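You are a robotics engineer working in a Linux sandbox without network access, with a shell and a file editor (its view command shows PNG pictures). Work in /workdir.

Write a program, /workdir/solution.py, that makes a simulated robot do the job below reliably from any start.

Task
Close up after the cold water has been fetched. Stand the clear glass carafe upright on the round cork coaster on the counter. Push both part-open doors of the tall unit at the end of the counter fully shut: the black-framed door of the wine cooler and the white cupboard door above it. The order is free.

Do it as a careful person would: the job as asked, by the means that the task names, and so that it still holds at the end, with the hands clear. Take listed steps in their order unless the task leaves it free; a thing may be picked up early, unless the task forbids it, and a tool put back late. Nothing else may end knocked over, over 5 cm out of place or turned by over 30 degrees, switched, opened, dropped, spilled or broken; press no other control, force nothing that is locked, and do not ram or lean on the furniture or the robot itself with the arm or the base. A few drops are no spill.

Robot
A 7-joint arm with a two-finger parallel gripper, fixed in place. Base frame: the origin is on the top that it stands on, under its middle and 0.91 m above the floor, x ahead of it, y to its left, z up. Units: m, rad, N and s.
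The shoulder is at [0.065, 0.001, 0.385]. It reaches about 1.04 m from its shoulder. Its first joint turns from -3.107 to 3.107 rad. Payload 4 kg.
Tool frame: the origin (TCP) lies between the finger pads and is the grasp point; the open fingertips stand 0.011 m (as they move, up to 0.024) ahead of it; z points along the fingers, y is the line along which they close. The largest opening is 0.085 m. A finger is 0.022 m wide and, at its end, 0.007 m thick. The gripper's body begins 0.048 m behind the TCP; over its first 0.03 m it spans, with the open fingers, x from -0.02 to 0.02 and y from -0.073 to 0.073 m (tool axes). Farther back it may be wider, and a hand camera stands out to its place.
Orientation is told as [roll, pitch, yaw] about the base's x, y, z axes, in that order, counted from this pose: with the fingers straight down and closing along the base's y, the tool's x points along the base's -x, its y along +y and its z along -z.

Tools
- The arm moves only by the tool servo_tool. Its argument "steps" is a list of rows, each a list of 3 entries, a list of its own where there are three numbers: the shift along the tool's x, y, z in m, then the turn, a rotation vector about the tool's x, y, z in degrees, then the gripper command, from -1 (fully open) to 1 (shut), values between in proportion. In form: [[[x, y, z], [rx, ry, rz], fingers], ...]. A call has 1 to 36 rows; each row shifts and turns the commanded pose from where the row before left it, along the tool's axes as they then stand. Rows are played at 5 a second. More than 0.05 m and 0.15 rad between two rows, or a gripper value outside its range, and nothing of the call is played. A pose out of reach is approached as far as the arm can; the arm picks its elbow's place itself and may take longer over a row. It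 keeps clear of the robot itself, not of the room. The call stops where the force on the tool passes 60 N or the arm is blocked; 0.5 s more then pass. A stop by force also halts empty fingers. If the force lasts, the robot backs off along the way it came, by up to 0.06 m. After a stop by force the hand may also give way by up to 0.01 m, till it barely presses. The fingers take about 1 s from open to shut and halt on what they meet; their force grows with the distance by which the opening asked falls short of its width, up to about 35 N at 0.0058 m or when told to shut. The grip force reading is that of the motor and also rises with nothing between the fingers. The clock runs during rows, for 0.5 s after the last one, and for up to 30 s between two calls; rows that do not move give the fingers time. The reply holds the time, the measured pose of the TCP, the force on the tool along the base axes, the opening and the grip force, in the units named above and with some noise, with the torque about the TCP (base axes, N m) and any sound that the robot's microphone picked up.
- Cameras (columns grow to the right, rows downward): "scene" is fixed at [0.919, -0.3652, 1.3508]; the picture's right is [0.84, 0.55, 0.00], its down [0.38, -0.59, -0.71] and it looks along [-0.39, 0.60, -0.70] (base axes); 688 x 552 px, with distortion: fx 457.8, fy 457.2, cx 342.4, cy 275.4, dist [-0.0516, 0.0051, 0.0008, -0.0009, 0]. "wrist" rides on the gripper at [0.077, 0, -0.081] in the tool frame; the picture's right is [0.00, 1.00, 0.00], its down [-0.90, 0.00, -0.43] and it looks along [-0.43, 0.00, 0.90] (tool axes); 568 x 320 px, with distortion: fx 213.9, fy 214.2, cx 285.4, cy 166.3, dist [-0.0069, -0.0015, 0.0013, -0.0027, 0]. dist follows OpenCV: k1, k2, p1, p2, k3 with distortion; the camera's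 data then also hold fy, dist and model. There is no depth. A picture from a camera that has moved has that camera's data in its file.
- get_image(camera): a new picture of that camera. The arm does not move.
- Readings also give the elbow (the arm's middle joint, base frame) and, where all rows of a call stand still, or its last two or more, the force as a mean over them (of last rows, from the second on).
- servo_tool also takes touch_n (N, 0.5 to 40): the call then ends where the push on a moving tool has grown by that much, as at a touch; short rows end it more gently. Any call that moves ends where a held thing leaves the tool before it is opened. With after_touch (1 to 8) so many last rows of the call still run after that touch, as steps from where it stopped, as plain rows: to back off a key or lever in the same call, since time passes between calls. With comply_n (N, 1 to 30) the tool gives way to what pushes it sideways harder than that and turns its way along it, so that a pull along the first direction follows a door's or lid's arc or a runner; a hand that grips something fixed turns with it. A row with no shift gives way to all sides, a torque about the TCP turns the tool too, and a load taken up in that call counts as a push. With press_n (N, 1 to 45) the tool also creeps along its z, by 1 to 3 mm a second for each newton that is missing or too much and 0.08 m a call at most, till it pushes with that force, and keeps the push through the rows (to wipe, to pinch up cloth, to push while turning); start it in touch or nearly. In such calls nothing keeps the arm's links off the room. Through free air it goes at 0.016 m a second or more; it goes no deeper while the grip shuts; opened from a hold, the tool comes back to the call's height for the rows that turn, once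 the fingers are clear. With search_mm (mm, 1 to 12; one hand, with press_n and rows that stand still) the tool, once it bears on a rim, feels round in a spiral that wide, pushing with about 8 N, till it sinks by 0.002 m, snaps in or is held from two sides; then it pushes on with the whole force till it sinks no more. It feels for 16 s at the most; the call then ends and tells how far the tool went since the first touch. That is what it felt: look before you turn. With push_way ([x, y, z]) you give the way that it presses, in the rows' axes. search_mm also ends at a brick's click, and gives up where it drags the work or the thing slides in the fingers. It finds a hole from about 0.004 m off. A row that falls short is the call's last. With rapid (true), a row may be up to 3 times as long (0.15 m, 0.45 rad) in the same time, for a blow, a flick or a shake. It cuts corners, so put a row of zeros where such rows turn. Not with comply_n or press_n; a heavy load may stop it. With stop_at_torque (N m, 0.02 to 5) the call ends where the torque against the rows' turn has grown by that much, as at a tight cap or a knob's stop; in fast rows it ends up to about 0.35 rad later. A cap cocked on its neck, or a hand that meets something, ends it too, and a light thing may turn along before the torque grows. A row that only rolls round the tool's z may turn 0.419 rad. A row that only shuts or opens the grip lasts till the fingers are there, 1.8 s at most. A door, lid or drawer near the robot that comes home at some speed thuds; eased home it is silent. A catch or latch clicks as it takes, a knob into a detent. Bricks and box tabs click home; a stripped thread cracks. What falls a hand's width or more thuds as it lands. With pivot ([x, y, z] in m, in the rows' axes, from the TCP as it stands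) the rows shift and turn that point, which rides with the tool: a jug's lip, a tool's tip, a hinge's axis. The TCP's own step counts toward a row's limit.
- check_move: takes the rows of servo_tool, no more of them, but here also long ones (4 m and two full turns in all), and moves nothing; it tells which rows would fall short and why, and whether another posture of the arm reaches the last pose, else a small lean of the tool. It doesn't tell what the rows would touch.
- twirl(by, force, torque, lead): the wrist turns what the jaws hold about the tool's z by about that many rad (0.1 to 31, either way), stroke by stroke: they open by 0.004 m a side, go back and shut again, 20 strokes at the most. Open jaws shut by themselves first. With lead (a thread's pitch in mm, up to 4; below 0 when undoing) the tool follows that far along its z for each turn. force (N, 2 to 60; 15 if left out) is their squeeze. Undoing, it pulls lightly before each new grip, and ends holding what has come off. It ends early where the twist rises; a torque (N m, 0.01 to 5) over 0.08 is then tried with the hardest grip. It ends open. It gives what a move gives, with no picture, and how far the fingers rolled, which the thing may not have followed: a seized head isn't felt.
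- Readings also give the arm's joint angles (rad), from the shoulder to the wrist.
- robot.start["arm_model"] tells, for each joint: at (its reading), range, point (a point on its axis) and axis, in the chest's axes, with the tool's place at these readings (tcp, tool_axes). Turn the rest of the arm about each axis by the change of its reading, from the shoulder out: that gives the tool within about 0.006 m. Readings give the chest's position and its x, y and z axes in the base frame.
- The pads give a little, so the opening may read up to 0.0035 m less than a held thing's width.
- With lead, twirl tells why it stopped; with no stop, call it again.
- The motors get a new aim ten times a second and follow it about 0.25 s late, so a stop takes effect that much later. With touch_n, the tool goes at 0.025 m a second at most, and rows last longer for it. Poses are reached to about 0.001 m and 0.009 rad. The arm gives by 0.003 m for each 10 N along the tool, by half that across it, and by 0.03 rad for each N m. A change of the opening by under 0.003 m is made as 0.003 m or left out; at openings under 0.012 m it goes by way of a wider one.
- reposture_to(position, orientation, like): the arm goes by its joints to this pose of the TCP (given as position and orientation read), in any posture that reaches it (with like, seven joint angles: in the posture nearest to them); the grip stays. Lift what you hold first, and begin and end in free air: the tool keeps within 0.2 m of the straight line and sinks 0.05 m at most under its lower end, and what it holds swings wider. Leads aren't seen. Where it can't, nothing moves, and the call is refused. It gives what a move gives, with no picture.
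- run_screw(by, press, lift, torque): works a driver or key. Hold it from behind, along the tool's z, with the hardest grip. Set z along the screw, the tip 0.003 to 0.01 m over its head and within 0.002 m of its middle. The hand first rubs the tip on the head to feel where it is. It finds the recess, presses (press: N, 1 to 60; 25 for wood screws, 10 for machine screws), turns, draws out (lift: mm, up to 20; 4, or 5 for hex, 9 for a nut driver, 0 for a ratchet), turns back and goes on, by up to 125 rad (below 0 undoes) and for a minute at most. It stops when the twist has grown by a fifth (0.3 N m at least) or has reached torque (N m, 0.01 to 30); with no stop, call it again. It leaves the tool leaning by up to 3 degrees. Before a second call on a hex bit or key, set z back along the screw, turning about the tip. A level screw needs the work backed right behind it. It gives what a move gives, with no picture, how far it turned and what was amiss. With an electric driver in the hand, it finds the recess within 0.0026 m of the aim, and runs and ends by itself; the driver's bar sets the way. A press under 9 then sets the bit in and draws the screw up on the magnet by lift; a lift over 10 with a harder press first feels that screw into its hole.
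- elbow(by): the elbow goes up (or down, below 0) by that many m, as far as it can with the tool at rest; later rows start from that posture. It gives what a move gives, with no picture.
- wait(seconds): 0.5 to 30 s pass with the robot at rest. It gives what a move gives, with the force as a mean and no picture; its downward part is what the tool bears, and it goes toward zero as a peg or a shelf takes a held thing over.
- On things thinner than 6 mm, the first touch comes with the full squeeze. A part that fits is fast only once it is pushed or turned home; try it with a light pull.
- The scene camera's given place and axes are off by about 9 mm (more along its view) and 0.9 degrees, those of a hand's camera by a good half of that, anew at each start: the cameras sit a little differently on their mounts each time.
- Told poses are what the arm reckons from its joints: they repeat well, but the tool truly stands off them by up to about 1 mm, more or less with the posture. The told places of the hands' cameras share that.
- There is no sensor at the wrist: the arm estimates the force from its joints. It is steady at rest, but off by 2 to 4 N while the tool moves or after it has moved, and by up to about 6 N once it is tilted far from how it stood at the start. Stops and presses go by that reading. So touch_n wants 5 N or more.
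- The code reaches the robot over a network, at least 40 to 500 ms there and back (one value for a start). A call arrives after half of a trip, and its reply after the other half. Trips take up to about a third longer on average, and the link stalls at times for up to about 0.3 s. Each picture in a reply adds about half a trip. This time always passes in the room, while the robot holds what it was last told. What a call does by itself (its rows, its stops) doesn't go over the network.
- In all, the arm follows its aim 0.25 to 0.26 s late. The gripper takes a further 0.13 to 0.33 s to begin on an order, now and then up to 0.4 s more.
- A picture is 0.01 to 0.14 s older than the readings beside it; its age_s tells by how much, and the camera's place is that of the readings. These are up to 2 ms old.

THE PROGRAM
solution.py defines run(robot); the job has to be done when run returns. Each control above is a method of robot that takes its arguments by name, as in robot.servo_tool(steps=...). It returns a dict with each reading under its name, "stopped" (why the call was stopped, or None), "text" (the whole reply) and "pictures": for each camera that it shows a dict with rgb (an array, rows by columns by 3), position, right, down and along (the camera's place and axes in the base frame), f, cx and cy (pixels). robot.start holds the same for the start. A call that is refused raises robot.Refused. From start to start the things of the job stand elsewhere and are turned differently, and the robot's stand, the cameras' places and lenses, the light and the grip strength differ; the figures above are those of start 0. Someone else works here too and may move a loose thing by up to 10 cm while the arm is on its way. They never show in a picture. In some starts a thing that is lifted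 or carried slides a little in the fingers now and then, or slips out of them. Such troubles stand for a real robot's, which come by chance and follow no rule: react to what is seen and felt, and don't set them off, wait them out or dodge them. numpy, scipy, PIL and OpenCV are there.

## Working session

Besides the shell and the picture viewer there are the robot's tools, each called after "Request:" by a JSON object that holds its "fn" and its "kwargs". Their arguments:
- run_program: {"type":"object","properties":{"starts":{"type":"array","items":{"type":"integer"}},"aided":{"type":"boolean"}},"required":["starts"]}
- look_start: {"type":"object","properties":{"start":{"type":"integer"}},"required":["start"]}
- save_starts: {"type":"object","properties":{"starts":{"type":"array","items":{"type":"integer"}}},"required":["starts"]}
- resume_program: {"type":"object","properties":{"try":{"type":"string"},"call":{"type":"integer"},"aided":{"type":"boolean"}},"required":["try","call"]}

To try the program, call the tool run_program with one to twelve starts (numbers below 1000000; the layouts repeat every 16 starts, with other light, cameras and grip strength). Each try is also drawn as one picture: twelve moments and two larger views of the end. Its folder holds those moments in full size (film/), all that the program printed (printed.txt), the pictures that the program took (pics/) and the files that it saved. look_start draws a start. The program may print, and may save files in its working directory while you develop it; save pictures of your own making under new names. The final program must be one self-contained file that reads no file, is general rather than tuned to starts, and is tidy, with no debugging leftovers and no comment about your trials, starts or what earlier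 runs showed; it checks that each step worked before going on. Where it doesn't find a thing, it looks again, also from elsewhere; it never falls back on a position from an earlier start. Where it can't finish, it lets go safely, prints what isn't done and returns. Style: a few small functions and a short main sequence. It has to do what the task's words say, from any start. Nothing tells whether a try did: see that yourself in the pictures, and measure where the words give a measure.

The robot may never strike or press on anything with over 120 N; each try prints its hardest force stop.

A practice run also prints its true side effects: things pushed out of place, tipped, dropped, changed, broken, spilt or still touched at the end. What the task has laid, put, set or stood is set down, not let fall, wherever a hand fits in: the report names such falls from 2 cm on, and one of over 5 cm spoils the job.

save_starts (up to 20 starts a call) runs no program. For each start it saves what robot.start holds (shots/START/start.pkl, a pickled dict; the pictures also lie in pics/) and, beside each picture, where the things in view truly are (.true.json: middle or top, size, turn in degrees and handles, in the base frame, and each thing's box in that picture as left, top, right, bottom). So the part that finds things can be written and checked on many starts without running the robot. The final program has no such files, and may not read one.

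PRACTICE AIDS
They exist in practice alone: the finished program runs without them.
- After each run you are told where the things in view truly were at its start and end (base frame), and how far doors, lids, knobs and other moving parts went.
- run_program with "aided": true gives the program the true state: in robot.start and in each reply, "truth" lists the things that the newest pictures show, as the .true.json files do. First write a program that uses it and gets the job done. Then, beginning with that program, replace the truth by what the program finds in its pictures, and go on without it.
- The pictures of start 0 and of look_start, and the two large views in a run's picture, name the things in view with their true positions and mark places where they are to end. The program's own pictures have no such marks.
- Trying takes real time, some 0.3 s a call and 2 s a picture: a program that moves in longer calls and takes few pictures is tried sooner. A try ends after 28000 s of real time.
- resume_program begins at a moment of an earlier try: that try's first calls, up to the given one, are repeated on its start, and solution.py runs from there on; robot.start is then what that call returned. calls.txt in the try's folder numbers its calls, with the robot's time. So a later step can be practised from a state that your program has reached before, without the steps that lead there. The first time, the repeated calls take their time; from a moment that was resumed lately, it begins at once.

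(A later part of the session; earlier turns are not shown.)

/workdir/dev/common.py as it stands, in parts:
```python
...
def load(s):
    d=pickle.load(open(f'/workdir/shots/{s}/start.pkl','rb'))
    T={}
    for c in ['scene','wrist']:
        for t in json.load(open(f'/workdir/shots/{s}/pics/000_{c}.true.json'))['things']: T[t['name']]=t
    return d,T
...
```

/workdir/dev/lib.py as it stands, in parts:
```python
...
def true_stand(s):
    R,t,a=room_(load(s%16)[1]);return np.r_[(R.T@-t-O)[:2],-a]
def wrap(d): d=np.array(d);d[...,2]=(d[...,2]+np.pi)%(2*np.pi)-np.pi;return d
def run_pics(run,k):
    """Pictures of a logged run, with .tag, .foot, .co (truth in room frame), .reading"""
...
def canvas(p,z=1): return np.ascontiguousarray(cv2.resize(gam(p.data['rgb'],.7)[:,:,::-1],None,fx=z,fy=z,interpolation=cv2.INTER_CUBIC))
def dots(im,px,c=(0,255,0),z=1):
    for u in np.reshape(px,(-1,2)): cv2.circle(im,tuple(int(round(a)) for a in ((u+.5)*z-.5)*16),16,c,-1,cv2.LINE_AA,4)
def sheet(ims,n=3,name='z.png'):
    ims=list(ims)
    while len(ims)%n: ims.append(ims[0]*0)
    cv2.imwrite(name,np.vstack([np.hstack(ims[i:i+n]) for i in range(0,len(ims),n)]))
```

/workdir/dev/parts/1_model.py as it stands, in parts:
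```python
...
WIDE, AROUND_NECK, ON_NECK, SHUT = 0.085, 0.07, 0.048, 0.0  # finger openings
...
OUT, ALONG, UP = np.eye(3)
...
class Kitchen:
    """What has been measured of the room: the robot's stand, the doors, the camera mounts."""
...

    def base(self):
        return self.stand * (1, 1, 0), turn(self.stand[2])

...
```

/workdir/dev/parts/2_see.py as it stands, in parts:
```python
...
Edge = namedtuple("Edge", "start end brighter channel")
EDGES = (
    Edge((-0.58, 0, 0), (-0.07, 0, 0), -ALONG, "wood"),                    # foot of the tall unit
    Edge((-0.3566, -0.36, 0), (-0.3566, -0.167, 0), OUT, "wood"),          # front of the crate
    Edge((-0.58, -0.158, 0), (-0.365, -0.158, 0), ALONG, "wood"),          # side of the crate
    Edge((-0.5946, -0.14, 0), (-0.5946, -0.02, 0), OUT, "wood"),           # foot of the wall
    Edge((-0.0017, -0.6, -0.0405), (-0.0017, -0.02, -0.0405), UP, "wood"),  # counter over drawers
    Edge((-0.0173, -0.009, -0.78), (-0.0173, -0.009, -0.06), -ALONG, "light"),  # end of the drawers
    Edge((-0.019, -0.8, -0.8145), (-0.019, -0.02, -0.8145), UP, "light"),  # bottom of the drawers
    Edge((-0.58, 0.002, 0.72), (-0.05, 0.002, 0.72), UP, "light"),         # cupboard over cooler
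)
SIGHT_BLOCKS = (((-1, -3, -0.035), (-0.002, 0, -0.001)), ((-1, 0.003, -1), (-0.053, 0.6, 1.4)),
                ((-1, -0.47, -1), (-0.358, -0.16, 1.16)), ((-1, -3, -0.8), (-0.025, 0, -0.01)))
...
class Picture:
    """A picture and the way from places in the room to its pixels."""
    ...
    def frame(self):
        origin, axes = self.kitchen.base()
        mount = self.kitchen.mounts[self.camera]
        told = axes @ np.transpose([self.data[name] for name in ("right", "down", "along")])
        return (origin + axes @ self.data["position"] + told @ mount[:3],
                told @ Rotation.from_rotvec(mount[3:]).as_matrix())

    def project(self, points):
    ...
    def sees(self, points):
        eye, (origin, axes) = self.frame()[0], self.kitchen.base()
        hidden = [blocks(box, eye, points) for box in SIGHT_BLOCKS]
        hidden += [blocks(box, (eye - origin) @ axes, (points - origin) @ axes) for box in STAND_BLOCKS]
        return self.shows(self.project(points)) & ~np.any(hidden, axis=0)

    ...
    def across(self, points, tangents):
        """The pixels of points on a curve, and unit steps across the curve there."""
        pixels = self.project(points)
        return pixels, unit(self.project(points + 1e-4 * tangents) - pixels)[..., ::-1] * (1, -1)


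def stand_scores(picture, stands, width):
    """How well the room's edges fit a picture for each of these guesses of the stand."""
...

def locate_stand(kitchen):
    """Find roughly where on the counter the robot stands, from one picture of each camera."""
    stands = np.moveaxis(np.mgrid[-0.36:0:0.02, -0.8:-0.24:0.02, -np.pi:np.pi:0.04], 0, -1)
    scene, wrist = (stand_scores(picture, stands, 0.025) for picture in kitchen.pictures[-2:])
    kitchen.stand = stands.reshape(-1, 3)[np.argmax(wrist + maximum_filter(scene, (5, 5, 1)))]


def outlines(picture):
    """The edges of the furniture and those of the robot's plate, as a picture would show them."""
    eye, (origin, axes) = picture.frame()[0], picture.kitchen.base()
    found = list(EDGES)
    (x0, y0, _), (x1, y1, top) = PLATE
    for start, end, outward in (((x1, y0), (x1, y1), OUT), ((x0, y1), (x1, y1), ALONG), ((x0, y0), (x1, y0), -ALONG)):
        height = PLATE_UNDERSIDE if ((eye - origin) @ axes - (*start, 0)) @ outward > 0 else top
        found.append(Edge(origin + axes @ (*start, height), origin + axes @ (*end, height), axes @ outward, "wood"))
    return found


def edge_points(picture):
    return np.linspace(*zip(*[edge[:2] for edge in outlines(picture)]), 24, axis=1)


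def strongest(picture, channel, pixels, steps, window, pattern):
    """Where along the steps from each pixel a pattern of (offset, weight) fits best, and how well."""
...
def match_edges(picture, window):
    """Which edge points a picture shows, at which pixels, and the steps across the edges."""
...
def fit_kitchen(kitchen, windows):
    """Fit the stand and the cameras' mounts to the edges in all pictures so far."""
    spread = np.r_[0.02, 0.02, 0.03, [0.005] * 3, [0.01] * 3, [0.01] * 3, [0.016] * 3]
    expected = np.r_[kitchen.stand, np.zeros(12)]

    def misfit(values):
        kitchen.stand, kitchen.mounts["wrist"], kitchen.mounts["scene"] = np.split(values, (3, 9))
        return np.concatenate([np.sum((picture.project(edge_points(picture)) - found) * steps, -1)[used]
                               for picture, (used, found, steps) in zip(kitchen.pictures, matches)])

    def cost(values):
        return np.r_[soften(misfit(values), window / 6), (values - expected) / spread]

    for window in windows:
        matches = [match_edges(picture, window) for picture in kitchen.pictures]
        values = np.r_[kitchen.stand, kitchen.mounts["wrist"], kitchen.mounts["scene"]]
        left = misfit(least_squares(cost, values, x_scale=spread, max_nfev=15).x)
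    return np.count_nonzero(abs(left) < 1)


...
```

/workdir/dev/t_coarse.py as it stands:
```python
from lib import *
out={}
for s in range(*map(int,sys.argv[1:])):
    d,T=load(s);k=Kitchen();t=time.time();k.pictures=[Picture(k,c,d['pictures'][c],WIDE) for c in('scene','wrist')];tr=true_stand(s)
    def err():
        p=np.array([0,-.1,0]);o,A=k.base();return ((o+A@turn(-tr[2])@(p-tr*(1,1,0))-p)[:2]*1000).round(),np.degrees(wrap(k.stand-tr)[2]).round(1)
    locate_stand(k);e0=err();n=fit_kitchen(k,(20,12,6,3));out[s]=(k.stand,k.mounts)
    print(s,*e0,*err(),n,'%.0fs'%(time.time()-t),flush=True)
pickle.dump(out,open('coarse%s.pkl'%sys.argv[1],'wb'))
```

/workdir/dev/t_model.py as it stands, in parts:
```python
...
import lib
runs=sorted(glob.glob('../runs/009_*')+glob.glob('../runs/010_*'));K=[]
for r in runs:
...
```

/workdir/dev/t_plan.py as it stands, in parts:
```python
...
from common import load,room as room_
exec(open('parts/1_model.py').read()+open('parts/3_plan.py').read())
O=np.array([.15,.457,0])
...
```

View /workdir/dev/z.png

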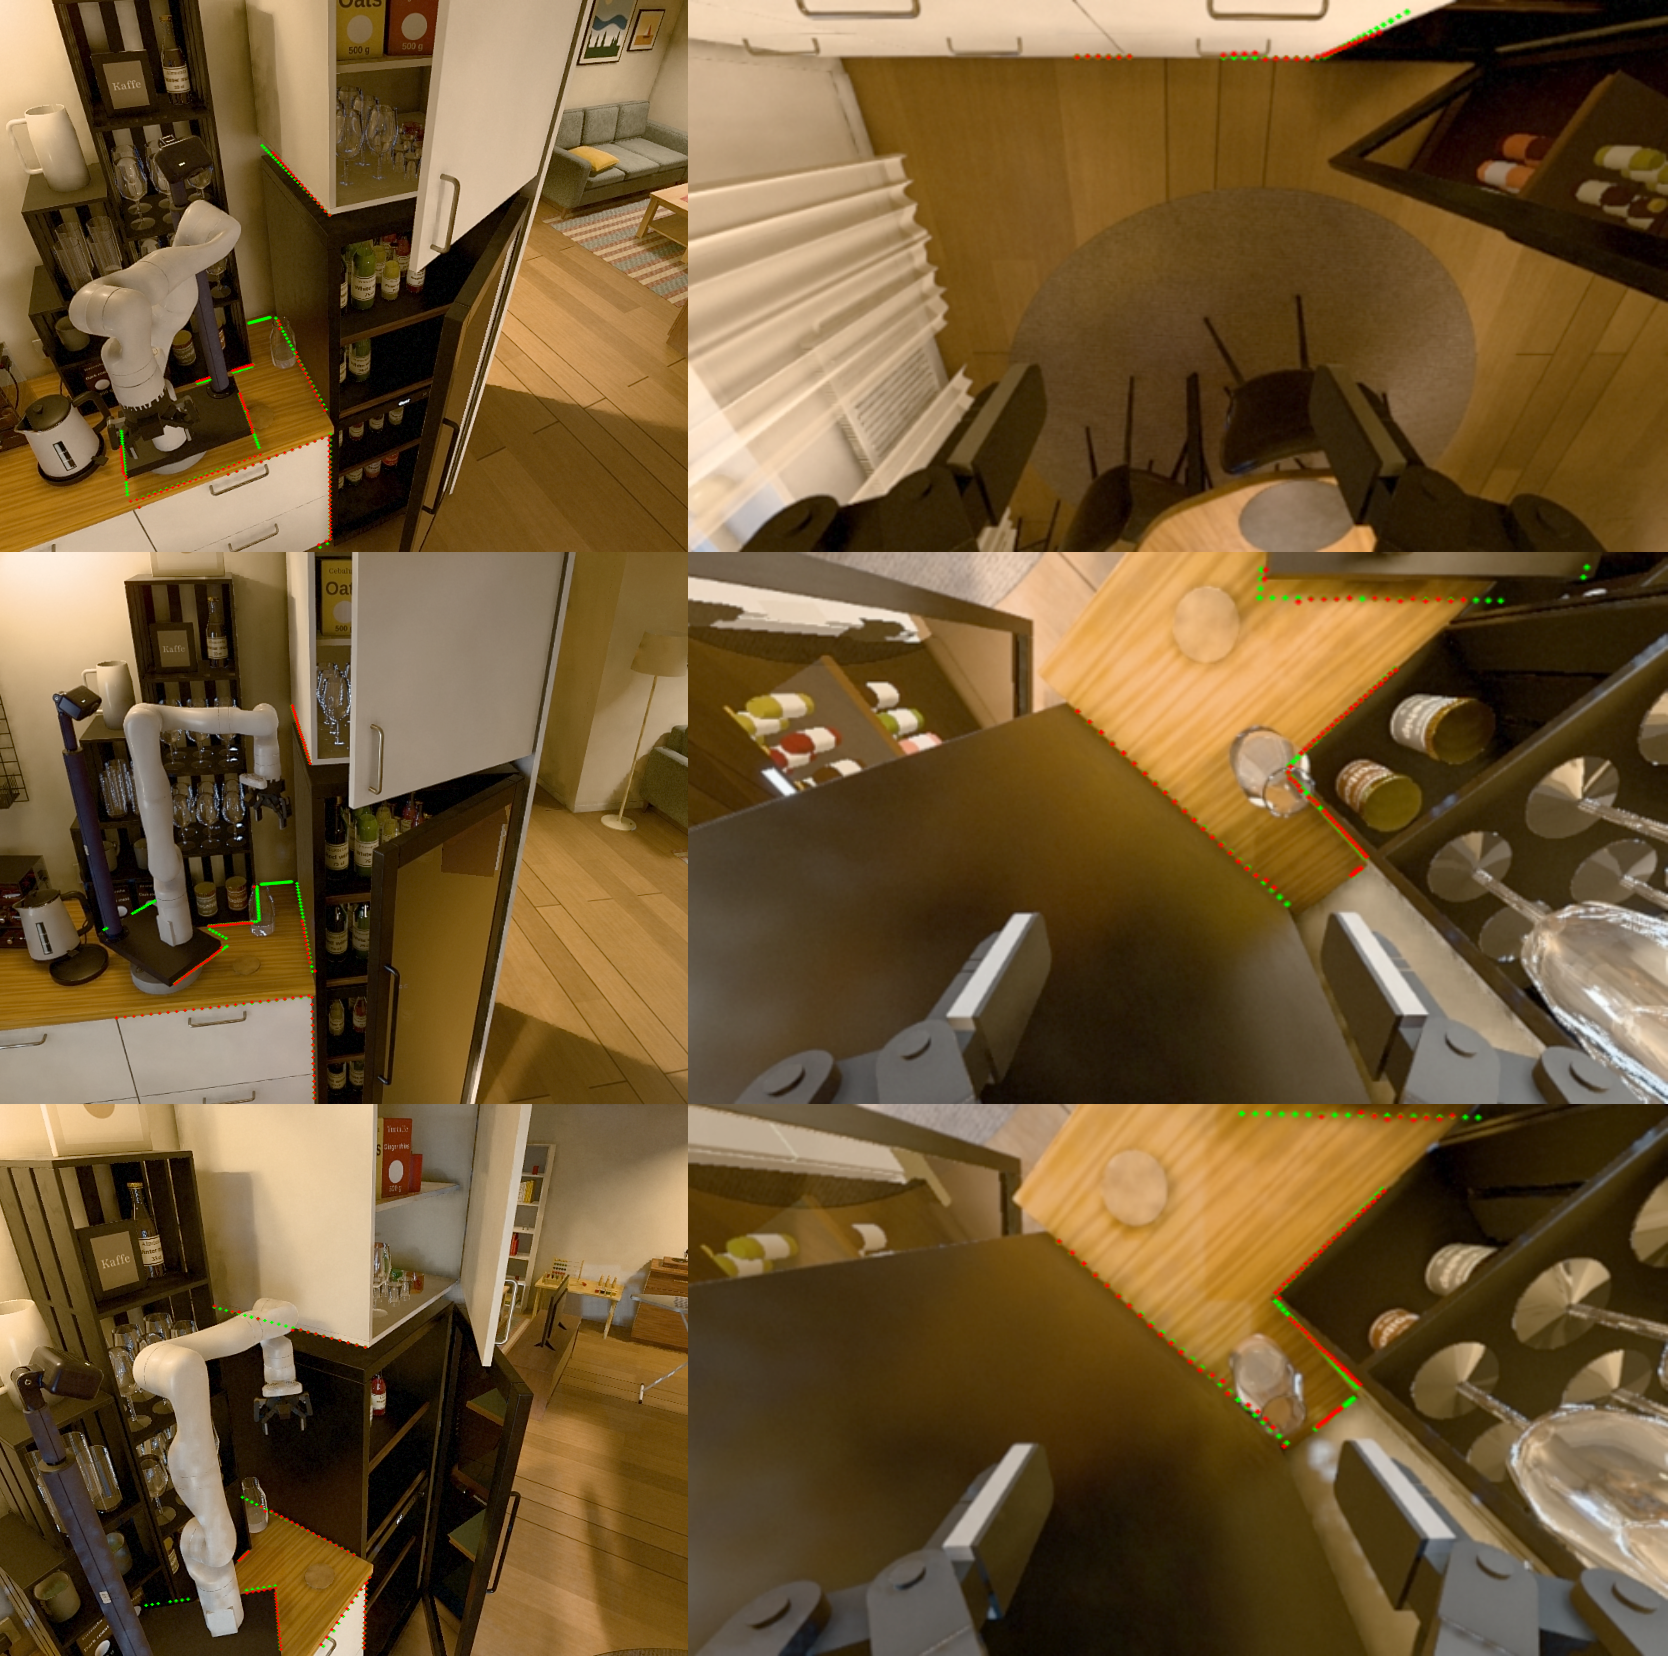

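```bash
cd /workdir/dev; rm -f z.png; cat > t_ov2.py <<'E'
from lib import *
ims=[]
for r in ['../runs/010_start1','../runs/010_start6','../runs/010_start5']:
    k=Kitchen();P=run_pics(r,k);k.stand=true_stand(P[0].s);k.pictures=[p for p in P if p.tag in('start','view0','view1','view2','hover','view','end')]
    n=fit_kitchen(k,(12,6,3));print(wrap(k.stand-true_stand(P[0].s)),n,k.mounts)
    row=[]
    for p in k.pictures[:2]:
        u,f,st=match_edges(p,3);im=canvas(p);E=edge_points(p);dots(im,p.project(E)[p.sees(E)]);dots(im,f[u],(0,0,255));row.append(cv2.resize(im,None,fx=552/im.shape[0],fy=552/im.shape[0]))
    ims.append(np.hstack(row))
    C=[[] for _ in range(11)]
    for p in k.pictures:
      for j,(edge, points) in enumerate(zip(outlines(p), edge_points(p))):
        pixels, steps = p.across(points, points[-1] - points[0])
        steps *= np.sign(np.sum(steps * (p.project(points + 0.008 * edge.brighter) - pixels), -1, keepdims=True))
        found, contrast = strongest(p, edge.channel, pixels, steps, 3, STEP);C[j]+=list(contrast[p.sees(points)])
    for j in range(11): print(j,len(C[j]),np.percentile(C[j],[10,25,50,75,90]) if C[j] else '')
sheet(ims,1)
E
OMP_NUM_THREADS=1 python3 t_ov2.py
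```

```text
[ 0.    -0.    -0.004] 598 {'wrist': array([-0.001,  0.001,  0.004,  0.002, -0.002,  0.003]), 'scene': array([-0.004,  0.006, -0.016,  0.001,  0.   , -0.015])}
0 143 [0.    0.038 0.069 0.141 0.164]
1 138 [0.037 0.134 0.197 0.238 0.268]
2 144 [0.    0.    0.026 0.049 0.075]
3 125 [0.    0.    0.031 0.051 0.08 ]
4 68 [0.164 0.173 0.177 0.264 0.314]
5 68 [0.244 0.267 0.28  0.318 0.4  ]
6 3 [0.198 0.205 0.217 0.231 0.239]
7 48 [0.124 0.208 0.343 0.39  0.412]
8 67 [0.    0.    0.07  0.158 0.287]
9 28 [-0.    -0.    -0.     0.     0.016]
10 82 [0.018 0.048 0.062 0.131 0.159]
[ 0.    -0.001  0.001] 585 {'wrist': array([ 0.003,  0.001, -0.001, -0.004,  0.004, -0.002]), 'scene': array([-0.013,  0.009, -0.007,  0.009, -0.003,  0.01 ])}
0 142 [0.    0.028 0.067 0.12  0.155]
1 133 [0.143 0.151 0.211 0.241 0.259]
2 98 [0.023 0.044 0.089 0.109 0.135]
3 126 [0.   0.   0.01 0.04 0.11]
4 60 [0.179 0.183 0.188 0.193 0.216]
5 67 [0.35  0.386 0.411 0.431 0.441]
6 16 [0.177 0.187 0.244 0.299 0.302]
7 48 [0.    0.179 0.29  0.355 0.38 ]
8 51 [0.    0.    0.131 0.198 0.269]
9 28 [-0.    -0.    -0.     0.051  0.082]
10 91 [0.    0.    0.112 0.154 0.197]
[-0.     0.001  0.001] 713 {'wrist': array([ 0.002,  0.004,  0.012, -0.011, -0.001,  0.005]), 'scene': array([-0.011, -0.001, -0.017,  0.014, -0.004, -0.003])}
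0 164 [0.    0.015 0.044 0.095 0.128]
1 100 [0.151 0.165 0.176 0.183 0.192]
2 110 [0.    0.023 0.049 0.083 0.101]
3 164 [0.    0.005 0.027 0.039 0.05 ]
4 73 [0.177 0.186 0.194 0.225 0.256]
5 80 [0.297 0.317 0.341 0.453 0.481]
6 43 [0.192 0.227 0.244 0.264 0.289]
7 48 [0.    0.068 0.305 0.35  0.367]
8 71 [0.022 0.046 0.139 0.167 0.185]
9 137 [0.    0.106 0.165 0.189 0.204]
10 48 [0.04  0.116 0.132 0.147 0.19 ]
```

View /workdir/dev/z.png

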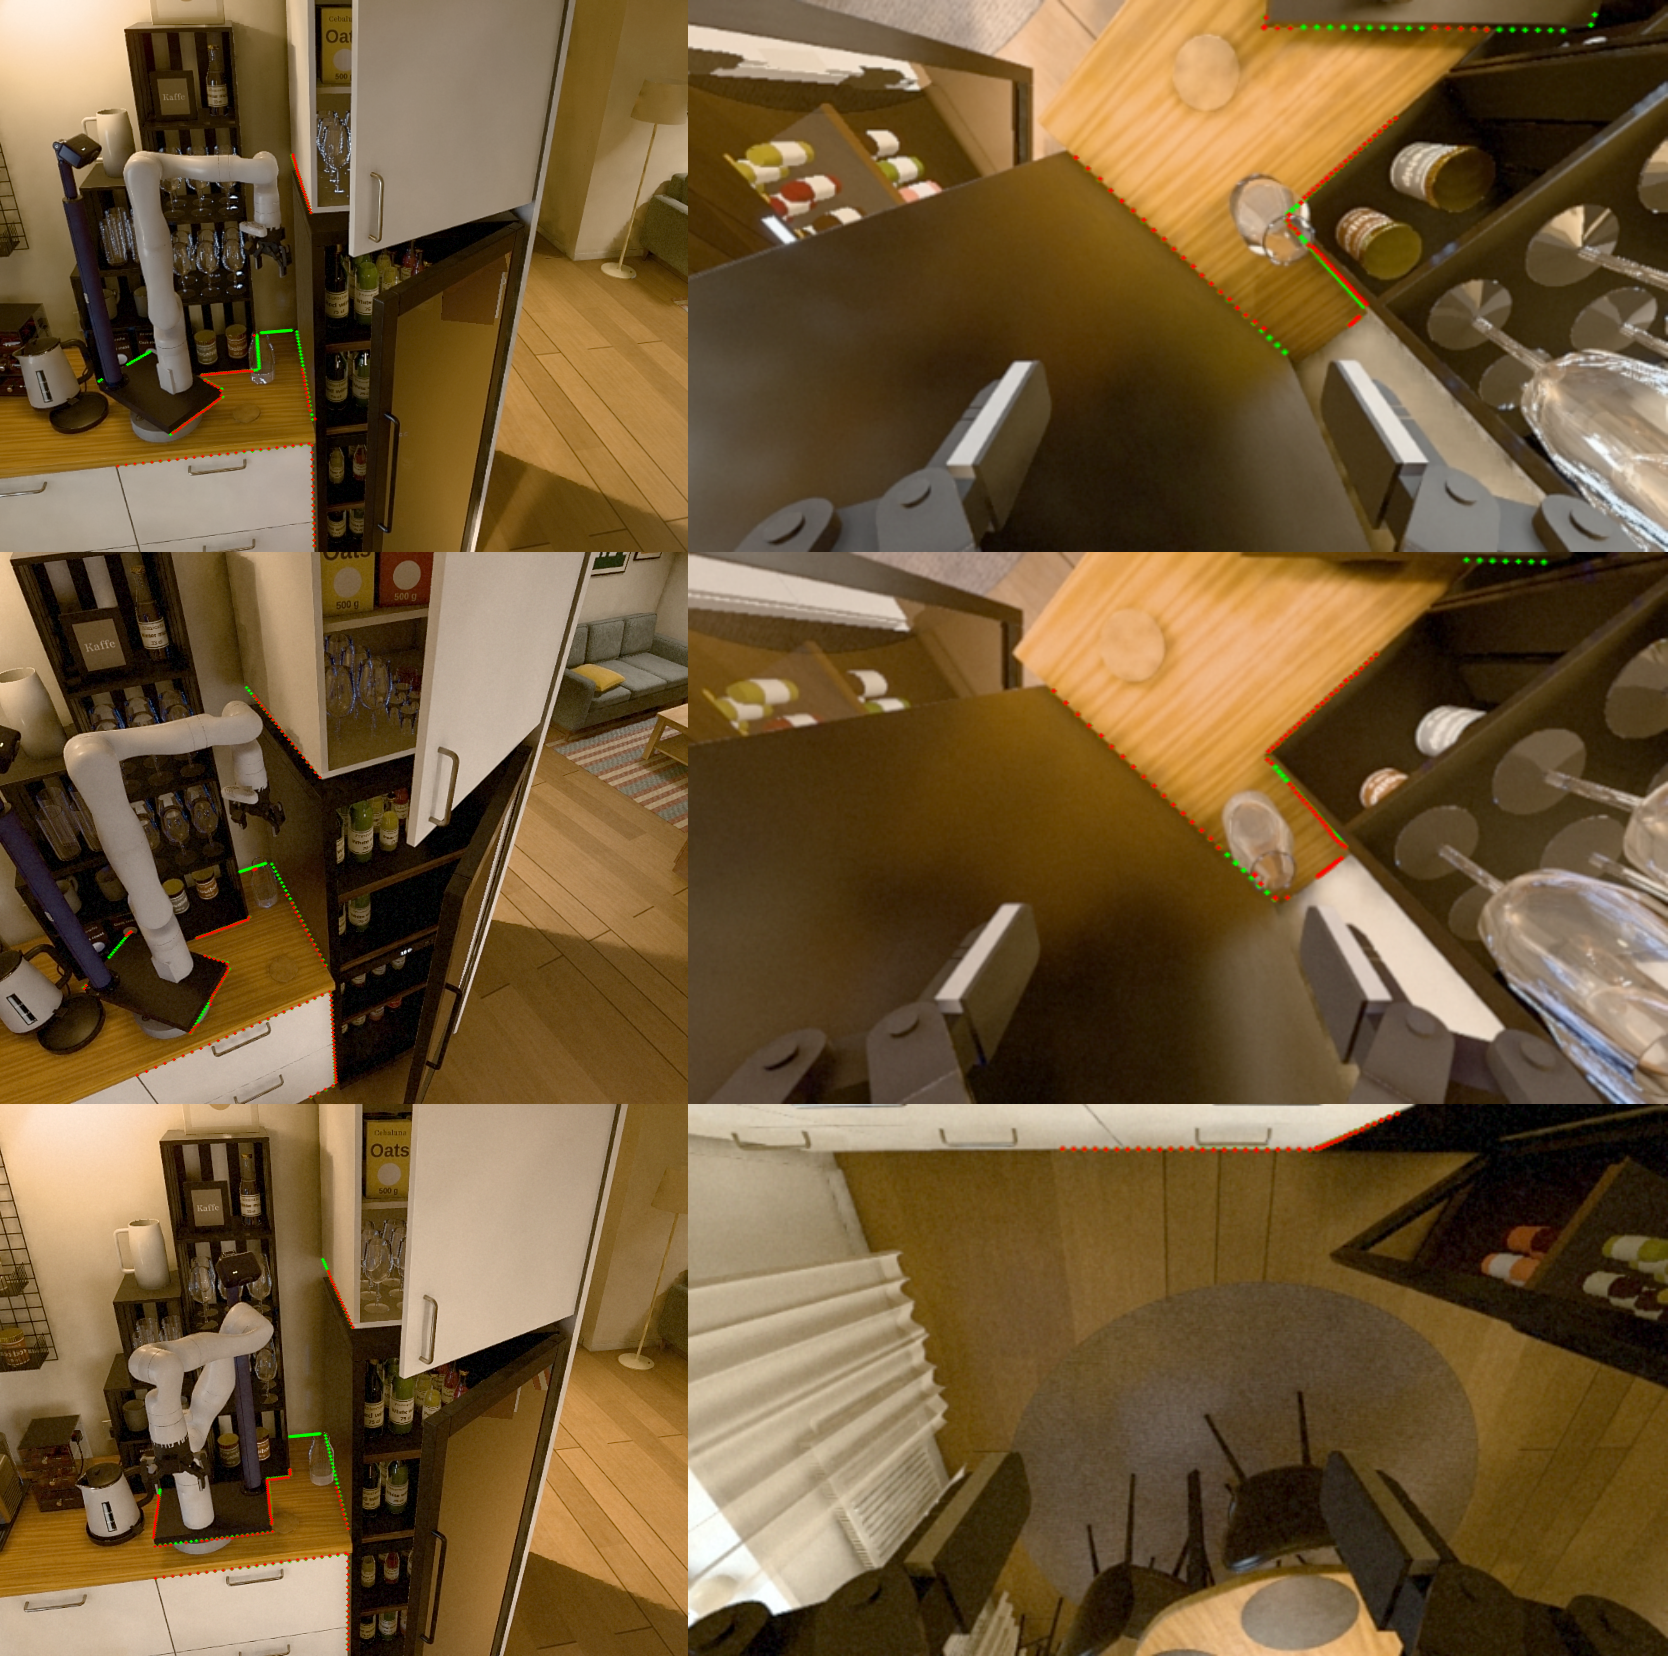

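```bash
cd /workdir/dev; cat > t_e2.py <<'E'
from lib import *
import lib
runs=sorted(glob.glob('../runs/009_*')+glob.glob('../runs/010_*'));E0=lib.EDGES;out={}
for r in runs:
    k=Kitchen();P=run_pics(r,k);k.stand=true_stand(P[0].s);k.pictures=[p for p in P if p.tag in('start','view0','view1','view2','hover','view','end') and p.camera=='wrist']
    lib.EDGES=E0[:2]+E0[3:];n=fit_kitchen(k,(12,6,3));lib.EDGES=E0
    o=[]
    for p in k.pictures:
        u,f,st=match_edges(p,6);E=edge_points(p);j=2
        if u[j].sum()>6:
            e=((f[j]-p.project(E[j]))*st[j]).sum(-1)/((p.project(E[j]+.001*ALONG)-p.project(E[j]))*st[j]).sum(-1)
            o.append('%s(%.2f):%.1f,%.1f'%(p.tag,p.frame()[0][1],np.median(e[:12][u[j][:12]]),np.median(e[12:][u[j][12:]])))
    print(P[0].s,(wrap(k.stand-true_stand(P[0].s))*1000).round(1),*o)
E
OMP_NUM_THREADS=1 python3 -W ignore t_e2.py
```

```text
0 [-0.9 -0.1  0.8] view0(-0.11):-14.7,-5.8 view1(-0.08):3.0,2.8 view2(-0.10):-5.1,-1.0 view(-0.10):-8.6,-2.9 hover(-0.16):nan,3.4 end(-0.10):-8.0,-2.1
1 [ 0.1 -0.4 -4. ] start(-0.15):-5.1,-1.2 view0(-0.14):-1.0,0.9 view1(-0.07):6.2,-13.4 view2(-0.10):-7.5,8.1 view(-0.10):2.3,-1.2 hover(-0.13):-2.8,-4.7 end(-0.12):-8.4,-4.1
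2 [-0.4 -0.2  0.3] view0(-0.11):-15.4,-6.4 view1(-0.06):nan,0.0 view2(-0.09):-6.5,-2.1 view(-0.13):2.3,-6.7 hover(-0.03):-1.6,0.0 end(-0.10):-9.4,0.7
3 [-0.6 -0.3 -3.4] view0(-0.14):-7.6,-2.3 view1(-0.09):7.8,-5.5 view2(-0.12):-9.0,-5.9 view(-0.13):nan,-6.3 hover(-0.04):1.2,-0.5 view(-0.12):-2.3,-7.1 hover(-0.16):2.4,1.8 end(-0.11):-8.6,-5.4
1 [-0.3 -0.3 -5.4] start(-0.15):-4.3,-14.9 view0(-0.14):-2.1,0.9 view1(-0.07):7.3,-12.0 view2(-0.10):-4.7,5.9
10 [ 0.3 -1.  -0.8] start(-0.15):-2.6,-1.2 view0(-0.14):-6.4,-0.5 view1(-0.07):2.3,0.9 view2(-0.10):-4.5,-1.4 view(-0.13):-2.2,-6.3 end(-0.11):-8.1,-2.1
11 [-0.7 -0.7 -1.4] view0(-0.13):-11.9,-5.9 view1(-0.10):2.5,12.0 view2(-0.13):1.4,-6.0 view(-0.13):-13.1,-7.1 end(-0.12):-0.7,-5.3
12 [-0.6  1.6 -3.4] view0(-0.14):-3.4,-0.9 view2(-0.10):-4.1,1.3
4 [-0.6  0.3 -1. ] start(-0.16):1.7,-11.1 view0(-0.14):-5.0,-2.3 view1(-0.07):5.4,-4.0 view2(-0.10):0.4,-2.1 view(-0.12):3.0,-6.9 hover(-0.14):-2.4,-2.6 end(-0.09):1.4,0.0
5 [-1.2  0.5 -1. ] view0(-0.13):-9.5,-1.8 view1(-0.07):3.1,-5.2 view2(-0.11):-8.1,-4.0 view(-0.09):-6.1,-1.4
6 [-0.1 -1.  -0.9] start(-0.16):1.7,-10.6 view0(-0.14):-5.8,-1.9 view1(-0.07):1.1,-2.2 view2(-0.10):-5.4,-2.2
7 [ 0.3  1.2 -2.4] view0(-0.12):-15.2,-5.8 view1(-0.08):3.2,-8.1 view2(-0.11):-8.6,-6.9 view(-0.11):-2.3,-7.3 hover(-0.12):1.2,1.8 end(-0.09):-6.2,-0.7
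8 [-0.9  1.8  1.2] view0(-0.10):-17.2,-4.8 view1(-0.06):2.2,1.4 view2(-0.12):-4.8,-6.6 view(-0.10):-5.5,-1.0 view(-0.11):0.5,-2.2 hover(-0.15):-4.7,-0.6 view(-0.12):3.4,-6.2 hover(-0.08):1.8,2.3 end(-0.11):-0.8,-5.6
9 [-0.2 -0.1 -2.5] view0(-0.13):-7.6,-2.3 view1(-0.09):2.1,0.0 view2(-0.12):1.4,-6.0 view(-0.13):0.0,-5.9 end(-0.10):-3.6,-0.7
```

```bash
cd /workdir/dev; python3 - <<'E'
p='parts/2_see.py';s=open(p).read()
a=s.index('EDGES = (');b=s.index('SIGHT_BLOCKS')
s=s[:a]+'''EDGES = (
    Edge((-0.58, 0, 0), (-0.07, 0, 0), -ALONG, "wood"),                          # foot of the tall unit
    Edge((-0.3566, -0.36, 0), (-0.3566, -0.167, 0), OUT, "wood"),                # foot of the crate
    Edge((-0.5946, -0.14, 0), (-0.5946, -0.02, 0), OUT, "wood"),                 # foot of the wall
    Edge((-0.0017, -0.6, -0.0405), (-0.0017, -0.02, -0.0405), UP, "wood"),       # counter over drawers
    Edge((-0.0173, -0.009, -0.78), (-0.0173, -0.009, -0.06), -ALONG, "light"),   # end of the drawers
    Edge((-0.019, -0.8, -0.8145), (-0.019, -0.02, -0.8145), UP, "light"),        # bottom of the drawers
    Edge((-0.58, 0.002, 0.72), (-0.05, 0.002, 0.72), UP, "light"),               # cupboard over cooler
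)
'''+s[b:]
a=s.index('def locate_stand');b=s.index('def outlines')
s=s[:a]+s[b:]
s=s.replace('''        kitchen.stand, kitchen.mounts["wrist"], kitchen.mounts["scene"] = np.split(values, (3, 9))
''','''        kitchen.adopt(values)
''')
s=s.replace('''        values = np.r_[kitchen.stand, kitchen.mounts["wrist"], kitchen.mounts["scene"]]
        left = misfit(least_squares(cost, values, x_scale=spread, max_nfev=15).x)''','''        left = misfit(least_squares(cost, kitchen.values(), x_scale=spread, max_nfev=15).x)''')
s+='''

def locate_stand(kitchen):
    """Find where on the counter the robot stands, from the latest picture of each camera."""
    stands = np.moveaxis(np.mgrid[-0.36:0:0.02, -0.8:-0.24:0.02, -np.pi:np.pi:0.04], 0, -1)
    scene, wrist = (stand_scores(picture, stands, 0.025) for picture in kitchen.pictures[-2:])
    ranks = np.argsort(-wrist - maximum_filter(scene, (5, 5, 1)), axis=None)
    fits = {}
    for stand in stands.reshape(-1, 3)[ranks[np.arange(8) ** 2]]:
        kitchen.adopt(np.r_[stand, np.zeros(12)])
        matched = fit_kitchen(kitchen, (20, 12, 6, 3))
        fits[matched] = kitchen.values()
    kitchen.adopt(fits[max(fits)])
    return max(fits)
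'''
open(p,'w').write(s)
p='parts/1_model.py';s=open(p).read()
s=s.replace('''    def base(self):
        return self.stand''','''    def values(self):
        return np.r_[self.stand, self.mounts["wrist"], self.mounts["scene"]]

    def adopt(self, values):
        self.stand, self.mounts["wrist"], self.mounts["scene"] = np.split(values, (3, 9))

    def base(self):
        return self.stand''')
open(p,'w').write(s)
p='t_coarse.py';s=open(p).read()
s=s.replace("locate_stand(k);e0=err();n=fit_kitchen(k,(20,12,6,3));","n=locate_stand(k);e0=();")
open(p,'w').write(s)
E
export OMP_NUM_THREADS=1 OPENBLAS_NUM_THREADS=1
(python3 t_coarse.py 0 48 > o1 &  python3 t_coarse.py 48 96 > o2; wait); paste o1 o2
```

```text
0 [ 1. -3.] 0.1 226 8s	48 [2. 0.] 0.1 165 8s
1 [-6. 11.] -0.6 164 9s	49 [ 1. -1.] 0.1 176 10s
2 [ 4. -4.] 0.1 184 10s	50 [ 3. -4.] -0.2 184 7s
3 [ 5. -1.] -0.2 197 6s	51 [2. 0.] 0.4 180 8s
4 [-6.  9.] -0.1 144 7s	52 [-9.  8.] -0.9 155 10s
5 [ 6. -2.] -0.3 177 7s	53 [ 4. -5.] -0.2 178 8s
6 [-10.  10.] -0.6 173 11s	54 [-6. 16.] -0.7 171 9s
7 [ 3. -2.] 0.2 192 7s	55 [1. 4.] 0.6 131 7s
8 [6. 0.] -0.2 169 6s	56 [ 3. -4.] 0.1 205 8s
9 [ 1. -1.] 0.1 159 9s	57 [-1.  2.] 0.5 168 7s
10 [-9. 11.] -0.6 174 10s	58 [-9. 10.] -0.4 174 9s
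11 [ 6. -5.] -0.3 171 9s	59 [ 2. -2.] 0.5 177 9s
12 [ 4. -3.] -0.1 187 8s	60 [ 3. -4.] -0.2 202 7s
13 [1. 0.] 0.3 166 7s	61 [ 4. -4.] 0.0 171 7s
14 [ 1. -2.] -0.1 174 7s	62 [ 2. -4.] -0.4 167 6s
15 [ 4. -4.] -0.2 193 5s	63 [ 5. -2.] -0.4 183 6s
16 [ 3. -1.] -0.0 200 6s	64 [ 5. -3.] -0.3 186 7s
17 [-1. -0.] -0.0 167 10s	65 [3. 1.] -0.1 184 10s
18 [1. 3.] 0.5 159 7s	66 [ 4. -6.] -0.2 201 8s
19 [ 2. -1.] 0.3 195 8s	67 [1. 7.] 0.7 192 7s
20 [ 2. -4.] 0.1 171 9s	68 [-6.  6.] -0.8 171 7s
21 [ 2. -2.] 0.4 188 5s	69 [ 0. -3.] 0.5 193 10s
22 [-5.  7.] -1.6 125 6s	70 [ 0. -0.] -0.1 155 9s
23 [ 3. -4.] 0.3 207 7s	71 [ 4. -3.] 0.3 160 6s
24 [4. 3.] -0.1 180 8s	72 [ 1. -1.] 0.1 175 7s
25 [ 2. -1.] -0.2 192 7s	73 [3. 2.] -0.2 136 8s
26 [-0. 10.] -0.6 166 10s	74 [-4. 14.] -0.0 156 9s
27 [ 4. -5.] 0.3 180 9s	75 [ 3. -3.] -0.0 197 8s
28 [ 6. -3.] -0.2 177 8s	76 [ 3. -3.] 0.3 187 8s
29 [ 2. -3.] 0.1 209 7s	77 [1. 3.] 1.1 159 7s
30 [2. 0.] -0.1 158 9s	78 [-10.  13.] -0.5 161 6s
31 [0. 3.] 0.3 171 7s	79 [ 6. -3.] -0.2 185 5s
32 [ 5. -4.] -0.1 178 8s	80 [ 2. -1.] -0.4 157 5s
33 [-8.  8.] -0.7 184 10s	81 [-6.  6.] -0.8 169 6s
34 [ 3. -3.] 0.0 209 8s	82 [10.  0.] -0.1 183 7s
35 [ 2. -3.] -0.2 154 9s	83 [-1. -2.] 0.8 208 7s
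36 [-12.  12.] 0.1 159 9s	84 [-9. 12.] -0.6 141 9s
37 [ 3. -4.] -0.1 196 6s	85 [ 4. -5.] -0.2 185 9s
38 [-9. 17.] -0.3 180 7s	86 [ 1. -3.] -0.1 191 6s
39 [3. 1.] 0.1 166 8s	87 [3. 0.] -0.1 155 7s
40 [ 5. -4.] -0.3 181 6s	88 [2. 6.] 0.4 187 8s
41 [ 9. -0.] -0.1 181 6s	89 [ 5. -5.] 0.0 168 7s
42 [ 3. -3.] -0.3 175 9s	90 [3. 1.] -0.3 155 9s
43 [ 3. -3.] 0.3 177 8s	91 [ 4. -5.] 0.1 190 6s
44 [ 2. -1.] 0.2 195 8s	92 [ 3. -3.] 0.3 199 6s
45 [ 5. -6.] -0.2 199 8s	93 [ 2. -0.] 0.1 168 5s
46 [-6. 11.] -0.1 144 9s	94 [-7. 13.] -0.2 143 7s
47 [2. 0.] 0.1 194 7s	95 [ 3. -2.] -0.2 174 6s
```

```bash
cd /workdir/dev; python3 - <<'E'
p='parts/2_see.py';s=open(p).read()
s=s.replace('''(-0.5946, -0.02, 0), OUT, "wood"),                 #''','''(-0.5946, -0.02, 0), -OUT, "grey"),                #''')
open(p,'w').write(s)
E
export OMP_NUM_THREADS=1 OPENBLAS_NUM_THREADS=1
sed -i 's/w\[:4,2\]/w[:3,2]/' t_model.py
python3 t_model.py | tail -26
```

```text
8 [-1.773  1.86  -3.606] [ 1.99   2.673 -3.236 -1.223 -7.48  15.899]
9 [-0.347 -0.003 -3.999] [-0.895  1.771  5.714  4.578  3.457 -6.867]
0 [-0.  -0.1  0. ] 1630 [0.33  0.644]
1 [-0.1 -2.5  0. ] 1384 [0.188 0.391]
2 [-4.  -0.5 -0. ] 1425 [0.289 0.619]
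3 [ 0.  -1.2 -0.2] 341 [0.252 0.589]
4 [-0.2  0.1  0.2] 601 [0.2   0.429]
5 [ 0.   0.1 -1.8] 311 [0.221 0.429]
6 [-0.  0. -0.] 0 
7 [-0.   1.1 -0. ] 575 [0.256 0.533]
8 [-1.1 -0.2  0.1] 696 [0.181 0.373]
9 [-0.4 -0.   0.6] 171 [0.226 0.559]
0 [-2.3 -4.  -0.5  5.8  5.9  0.5]
1 [-1.1  2.2  4.1  5.4 -0.3  2.5]
2 [-3.3  0.2 -9.9  7.2  7.1  1.6]
3 [ 0.9 -1.6  6.3  4.1  5.4  5.1]
1 [-1.   2.9  3.7  6.4 -0.6  2.5]
10 [ 0.5  9.9 -3.2  7.1  1.4 -2.2]
11 [ -4.3  -1.8 -11.2  -3.9   1.2   7.7]
12 [-4.8 -0.9  0.5 -1.   1.  -1.4]
4 [ 5.1 -2.8  6.2 -8.4  0.7 -3.3]
5 [  2.1   3.9  11.3 -11.3  -1.4   4.5]
6 [ 2.2  1.8 -1.  -1.7  5.3 -0.9]
7 [ 0.6  3.3 -3.3 -8.4  6.3 -6.6]
8 [  2.4   4.   -6.5   0.2 -10.1  15.8]
9 [-0.2  2.3  4.2  4.7  1.9 -7.1]
```

```bash
cd /workdir/dev; sed -i 's/-0\.5946/-0.5986/g; s/-0\.8145/-0.8163/g' parts/2_see.py
export OMP_NUM_THREADS=1 OPENBLAS_NUM_THREADS=1
(python3 t_coarse.py 0 48 > o1 &  python3 t_coarse.py 48 96 > o2; wait); paste o1 o2
```

```text
0 [ 1. -3.] 0.2 249 8s	48 [ 3. -2.] -0.5 165 8s
1 [ 3. -1.] -0.2 177 9s	49 [ 2. -2.] -0.1 176 10s
2 [ 4. -5.] 0.0 189 8s	50 [ 3. -5.] -0.1 188 9s
3 [ 7. -3.] -0.6 203 8s	51 [ 4. -3.] -0.0 187 9s
4 [-6.  8.] -0.2 144 9s	52 [-9. 10.] -0.6 155 8s
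5 [ 6. -2.] -0.2 202 8s	53 [ 4. -5.] -0.2 196 7s
6 [-9.  9.] -0.6 187 10s	54 [-6. 15.] -0.8 171 9s
7 [ 3. -2.] 0.2 200 9s	55 [ 2. -2.] -0.8 132 10s
8 [4. 1.] 0.4 168 11s	56 [ 3. -4.] -0.0 223 11s
9 [0. 0.] 0.3 159 7s	57 [-1.  0.] 0.3 168 9s
10 [-9. 11.] -0.4 187 6s	58 [-9. 11.] -0.4 175 7s
11 [ 7. -7.] -0.6 186 7s	59 [ 3. -2.] 0.4 194 9s
12 [ 5. -3.] -0.1 204 8s	60 [ 3. -5.] -0.3 220 8s
13 [ 2. -0.] -0.1 167 7s	61 [ 4. -4.] 0.1 176 7s
14 [-6.  7.] -0.7 188 10s	62 [ 2. -3.] -0.3 166 5s
15 [ 3. -4.] -0.1 217 7s	63 [ 4. -0.] -0.2 193 5s
16 [ 4. -0.] -0.2 214 8s	64 [ 5. -6.] -0.3 208 5s
17 [-9. 10.] -0.4 177 10s	65 [1. 2.] 0.2 194 7s
18 [1. 3.] 0.6 159 7s	66 [ 4. -5.] -0.2 209 8s
19 [ 3. -3.] 0.1 198 8s	67 [1. 8.] 0.9 194 8s
20 [-10.  10.] -0.2 184 9s	68 [-5.  5.] -0.7 195 10s
21 [ 3. -3.] 0.1 195 8s	69 [ 1. -4.] 0.4 206 10s
22 [-7. 11.] -0.8 133 8s	70 [ 1. -3.] -0.7 156 10s
23 [ 4. -5.] -0.0 213 5s	71 [ 5. -4.] 0.0 171 7s
24 [5. 1.] -0.3 180 7s	72 [1. 1.] 0.3 176 6s
25 [1. 0.] -0.0 192 8s	73 [4. 2.] -0.5 136 7s
26 [-1. 10.] -0.6 176 10s	74 [-4. 14.] -0.0 155 9s
27 [ 3. -4.] 0.5 202 8s	75 [ 3. -5.] -0.1 216 8s
28 [ 6. -4.] -0.5 180 6s	76 [ 2. -4.] 0.2 203 8s
29 [ 1. -2.] 0.3 227 5s	77 [3. 0.] 0.6 159 8s
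30 [1. 1.] -0.1 160 6s	78 [-9. 12.] -0.4 165 9s
31 [0. 3.] 0.2 171 5s	79 [ 4. -2.] 0.1 205 7s
32 [ 4. -4.] 0.1 195 5s	80 [2. 1.] -0.0 159 7s
33 [ 2. -4.] -0.5 206 6s	81 [-5.  6.] -0.9 190 9s
34 [ 3. -2.] 0.0 221 6s	82 [ 4. -3.] -0.1 187 10s
35 [ 2. -3.] -0.2 154 6s	83 [ 1. -4.] 0.3 222 8s
36 [-10.  10.] -0.5 159 6s	84 [1. 2.] -0.3 147 7s
37 [ 3. -5.] -0.1 214 5s	85 [ 4. -5.] -0.2 194 5s
38 [-9. 17.] -0.2 183 7s	86 [ 1. -4.] -0.1 201 8s
39 [3. 2.] 0.2 165 9s	87 [ 4. -2.] -0.1 168 7s
40 [ 5. -4.] -0.2 180 9s	88 [4. 4.] 0.0 186 8s
41 [8. 1.] 0.1 194 7s	89 [ 3. -2.] 0.5 184 8s
42 [ 4. -3.] -0.4 181 10s	90 [ 3. -2.] -0.6 155 10s
43 [ 3. -4.] 0.0 191 8s	91 [ 3. -4.] 0.2 206 5s
44 [ 3. -2.] 0.0 201 7s	92 [ 3. -3.] 0.2 222 8s
45 [ 4. -6.] -0.0 217 8s	93 [ 4. -5.] -0.3 168 9s
46 [-6. 10.] -0.2 144 9s	94 [-7. 12.] -0.3 141 8s
47 [ 3. -3.] 0.1 210 7s	95 [ 2. -0.] 0.1 175 7s
```

```bash
cd /workdir/dev; rm -f z.png; cat > t_ov.py <<'E'
from lib import *
ims=[]
for s in map(int,sys.argv[1:]):
    d,T=load(s);k=Kitchen();k.pictures=[Picture(k,c,d['pictures'][c],WIDE) for c in('scene','wrist')]
    k.stand=true_stand(s)
    for W in (20,12,6,3):
      row=[]
      for p in k.pictures:
        u,f,st=match_edges(p,W);im=canvas(p);E=edge_points(p);dots(im,p.project(E)[p.sees(E)]);dots(im,f[u],(0,0,255));row.append(cv2.resize(im,None,fx=552/im.shape[0],fy=552/im.shape[0]))
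      if W in(20,6): ims.append(np.hstack(row))
      n=fit_kitchen(k,(W,));print(s,wrap(k.stand-true_stand(s)),n,k.mounts)
sheet(ims,1)
E
OMP_NUM_THREADS=1 python3 t_ov.py 6
```

```text
6 [-0.004  0.005 -0.018] 165 {'wrist': array([ 0.004,  0.007, -0.023,  0.015,  0.009, -0.003]), 'scene': array([-0.013,  0.005, -0.005,  0.007, -0.009,  0.001])}
6 [-0.005  0.006 -0.027] 185 {'wrist': array([ 0.002,  0.004, -0.013,  0.007,  0.028, -0.026]), 'scene': array([-0.004,  0.008, -0.004,  0.01 , -0.017, -0.004])}
6 [-0.011  0.011 -0.014] 199 {'wrist': array([ 0.001, -0.003, -0.014,  0.01 ,  0.016, -0.01 ]), 'scene': array([-0.009,  0.013, -0.014,  0.008, -0.013,  0.   ])}
6 [-0.013  0.01  -0.013] 185 {'wrist': array([ 0.   , -0.005, -0.012,  0.009,  0.015, -0.011]), 'scene': array([-0.007,  0.011, -0.016,  0.006, -0.014, -0.001])}
```

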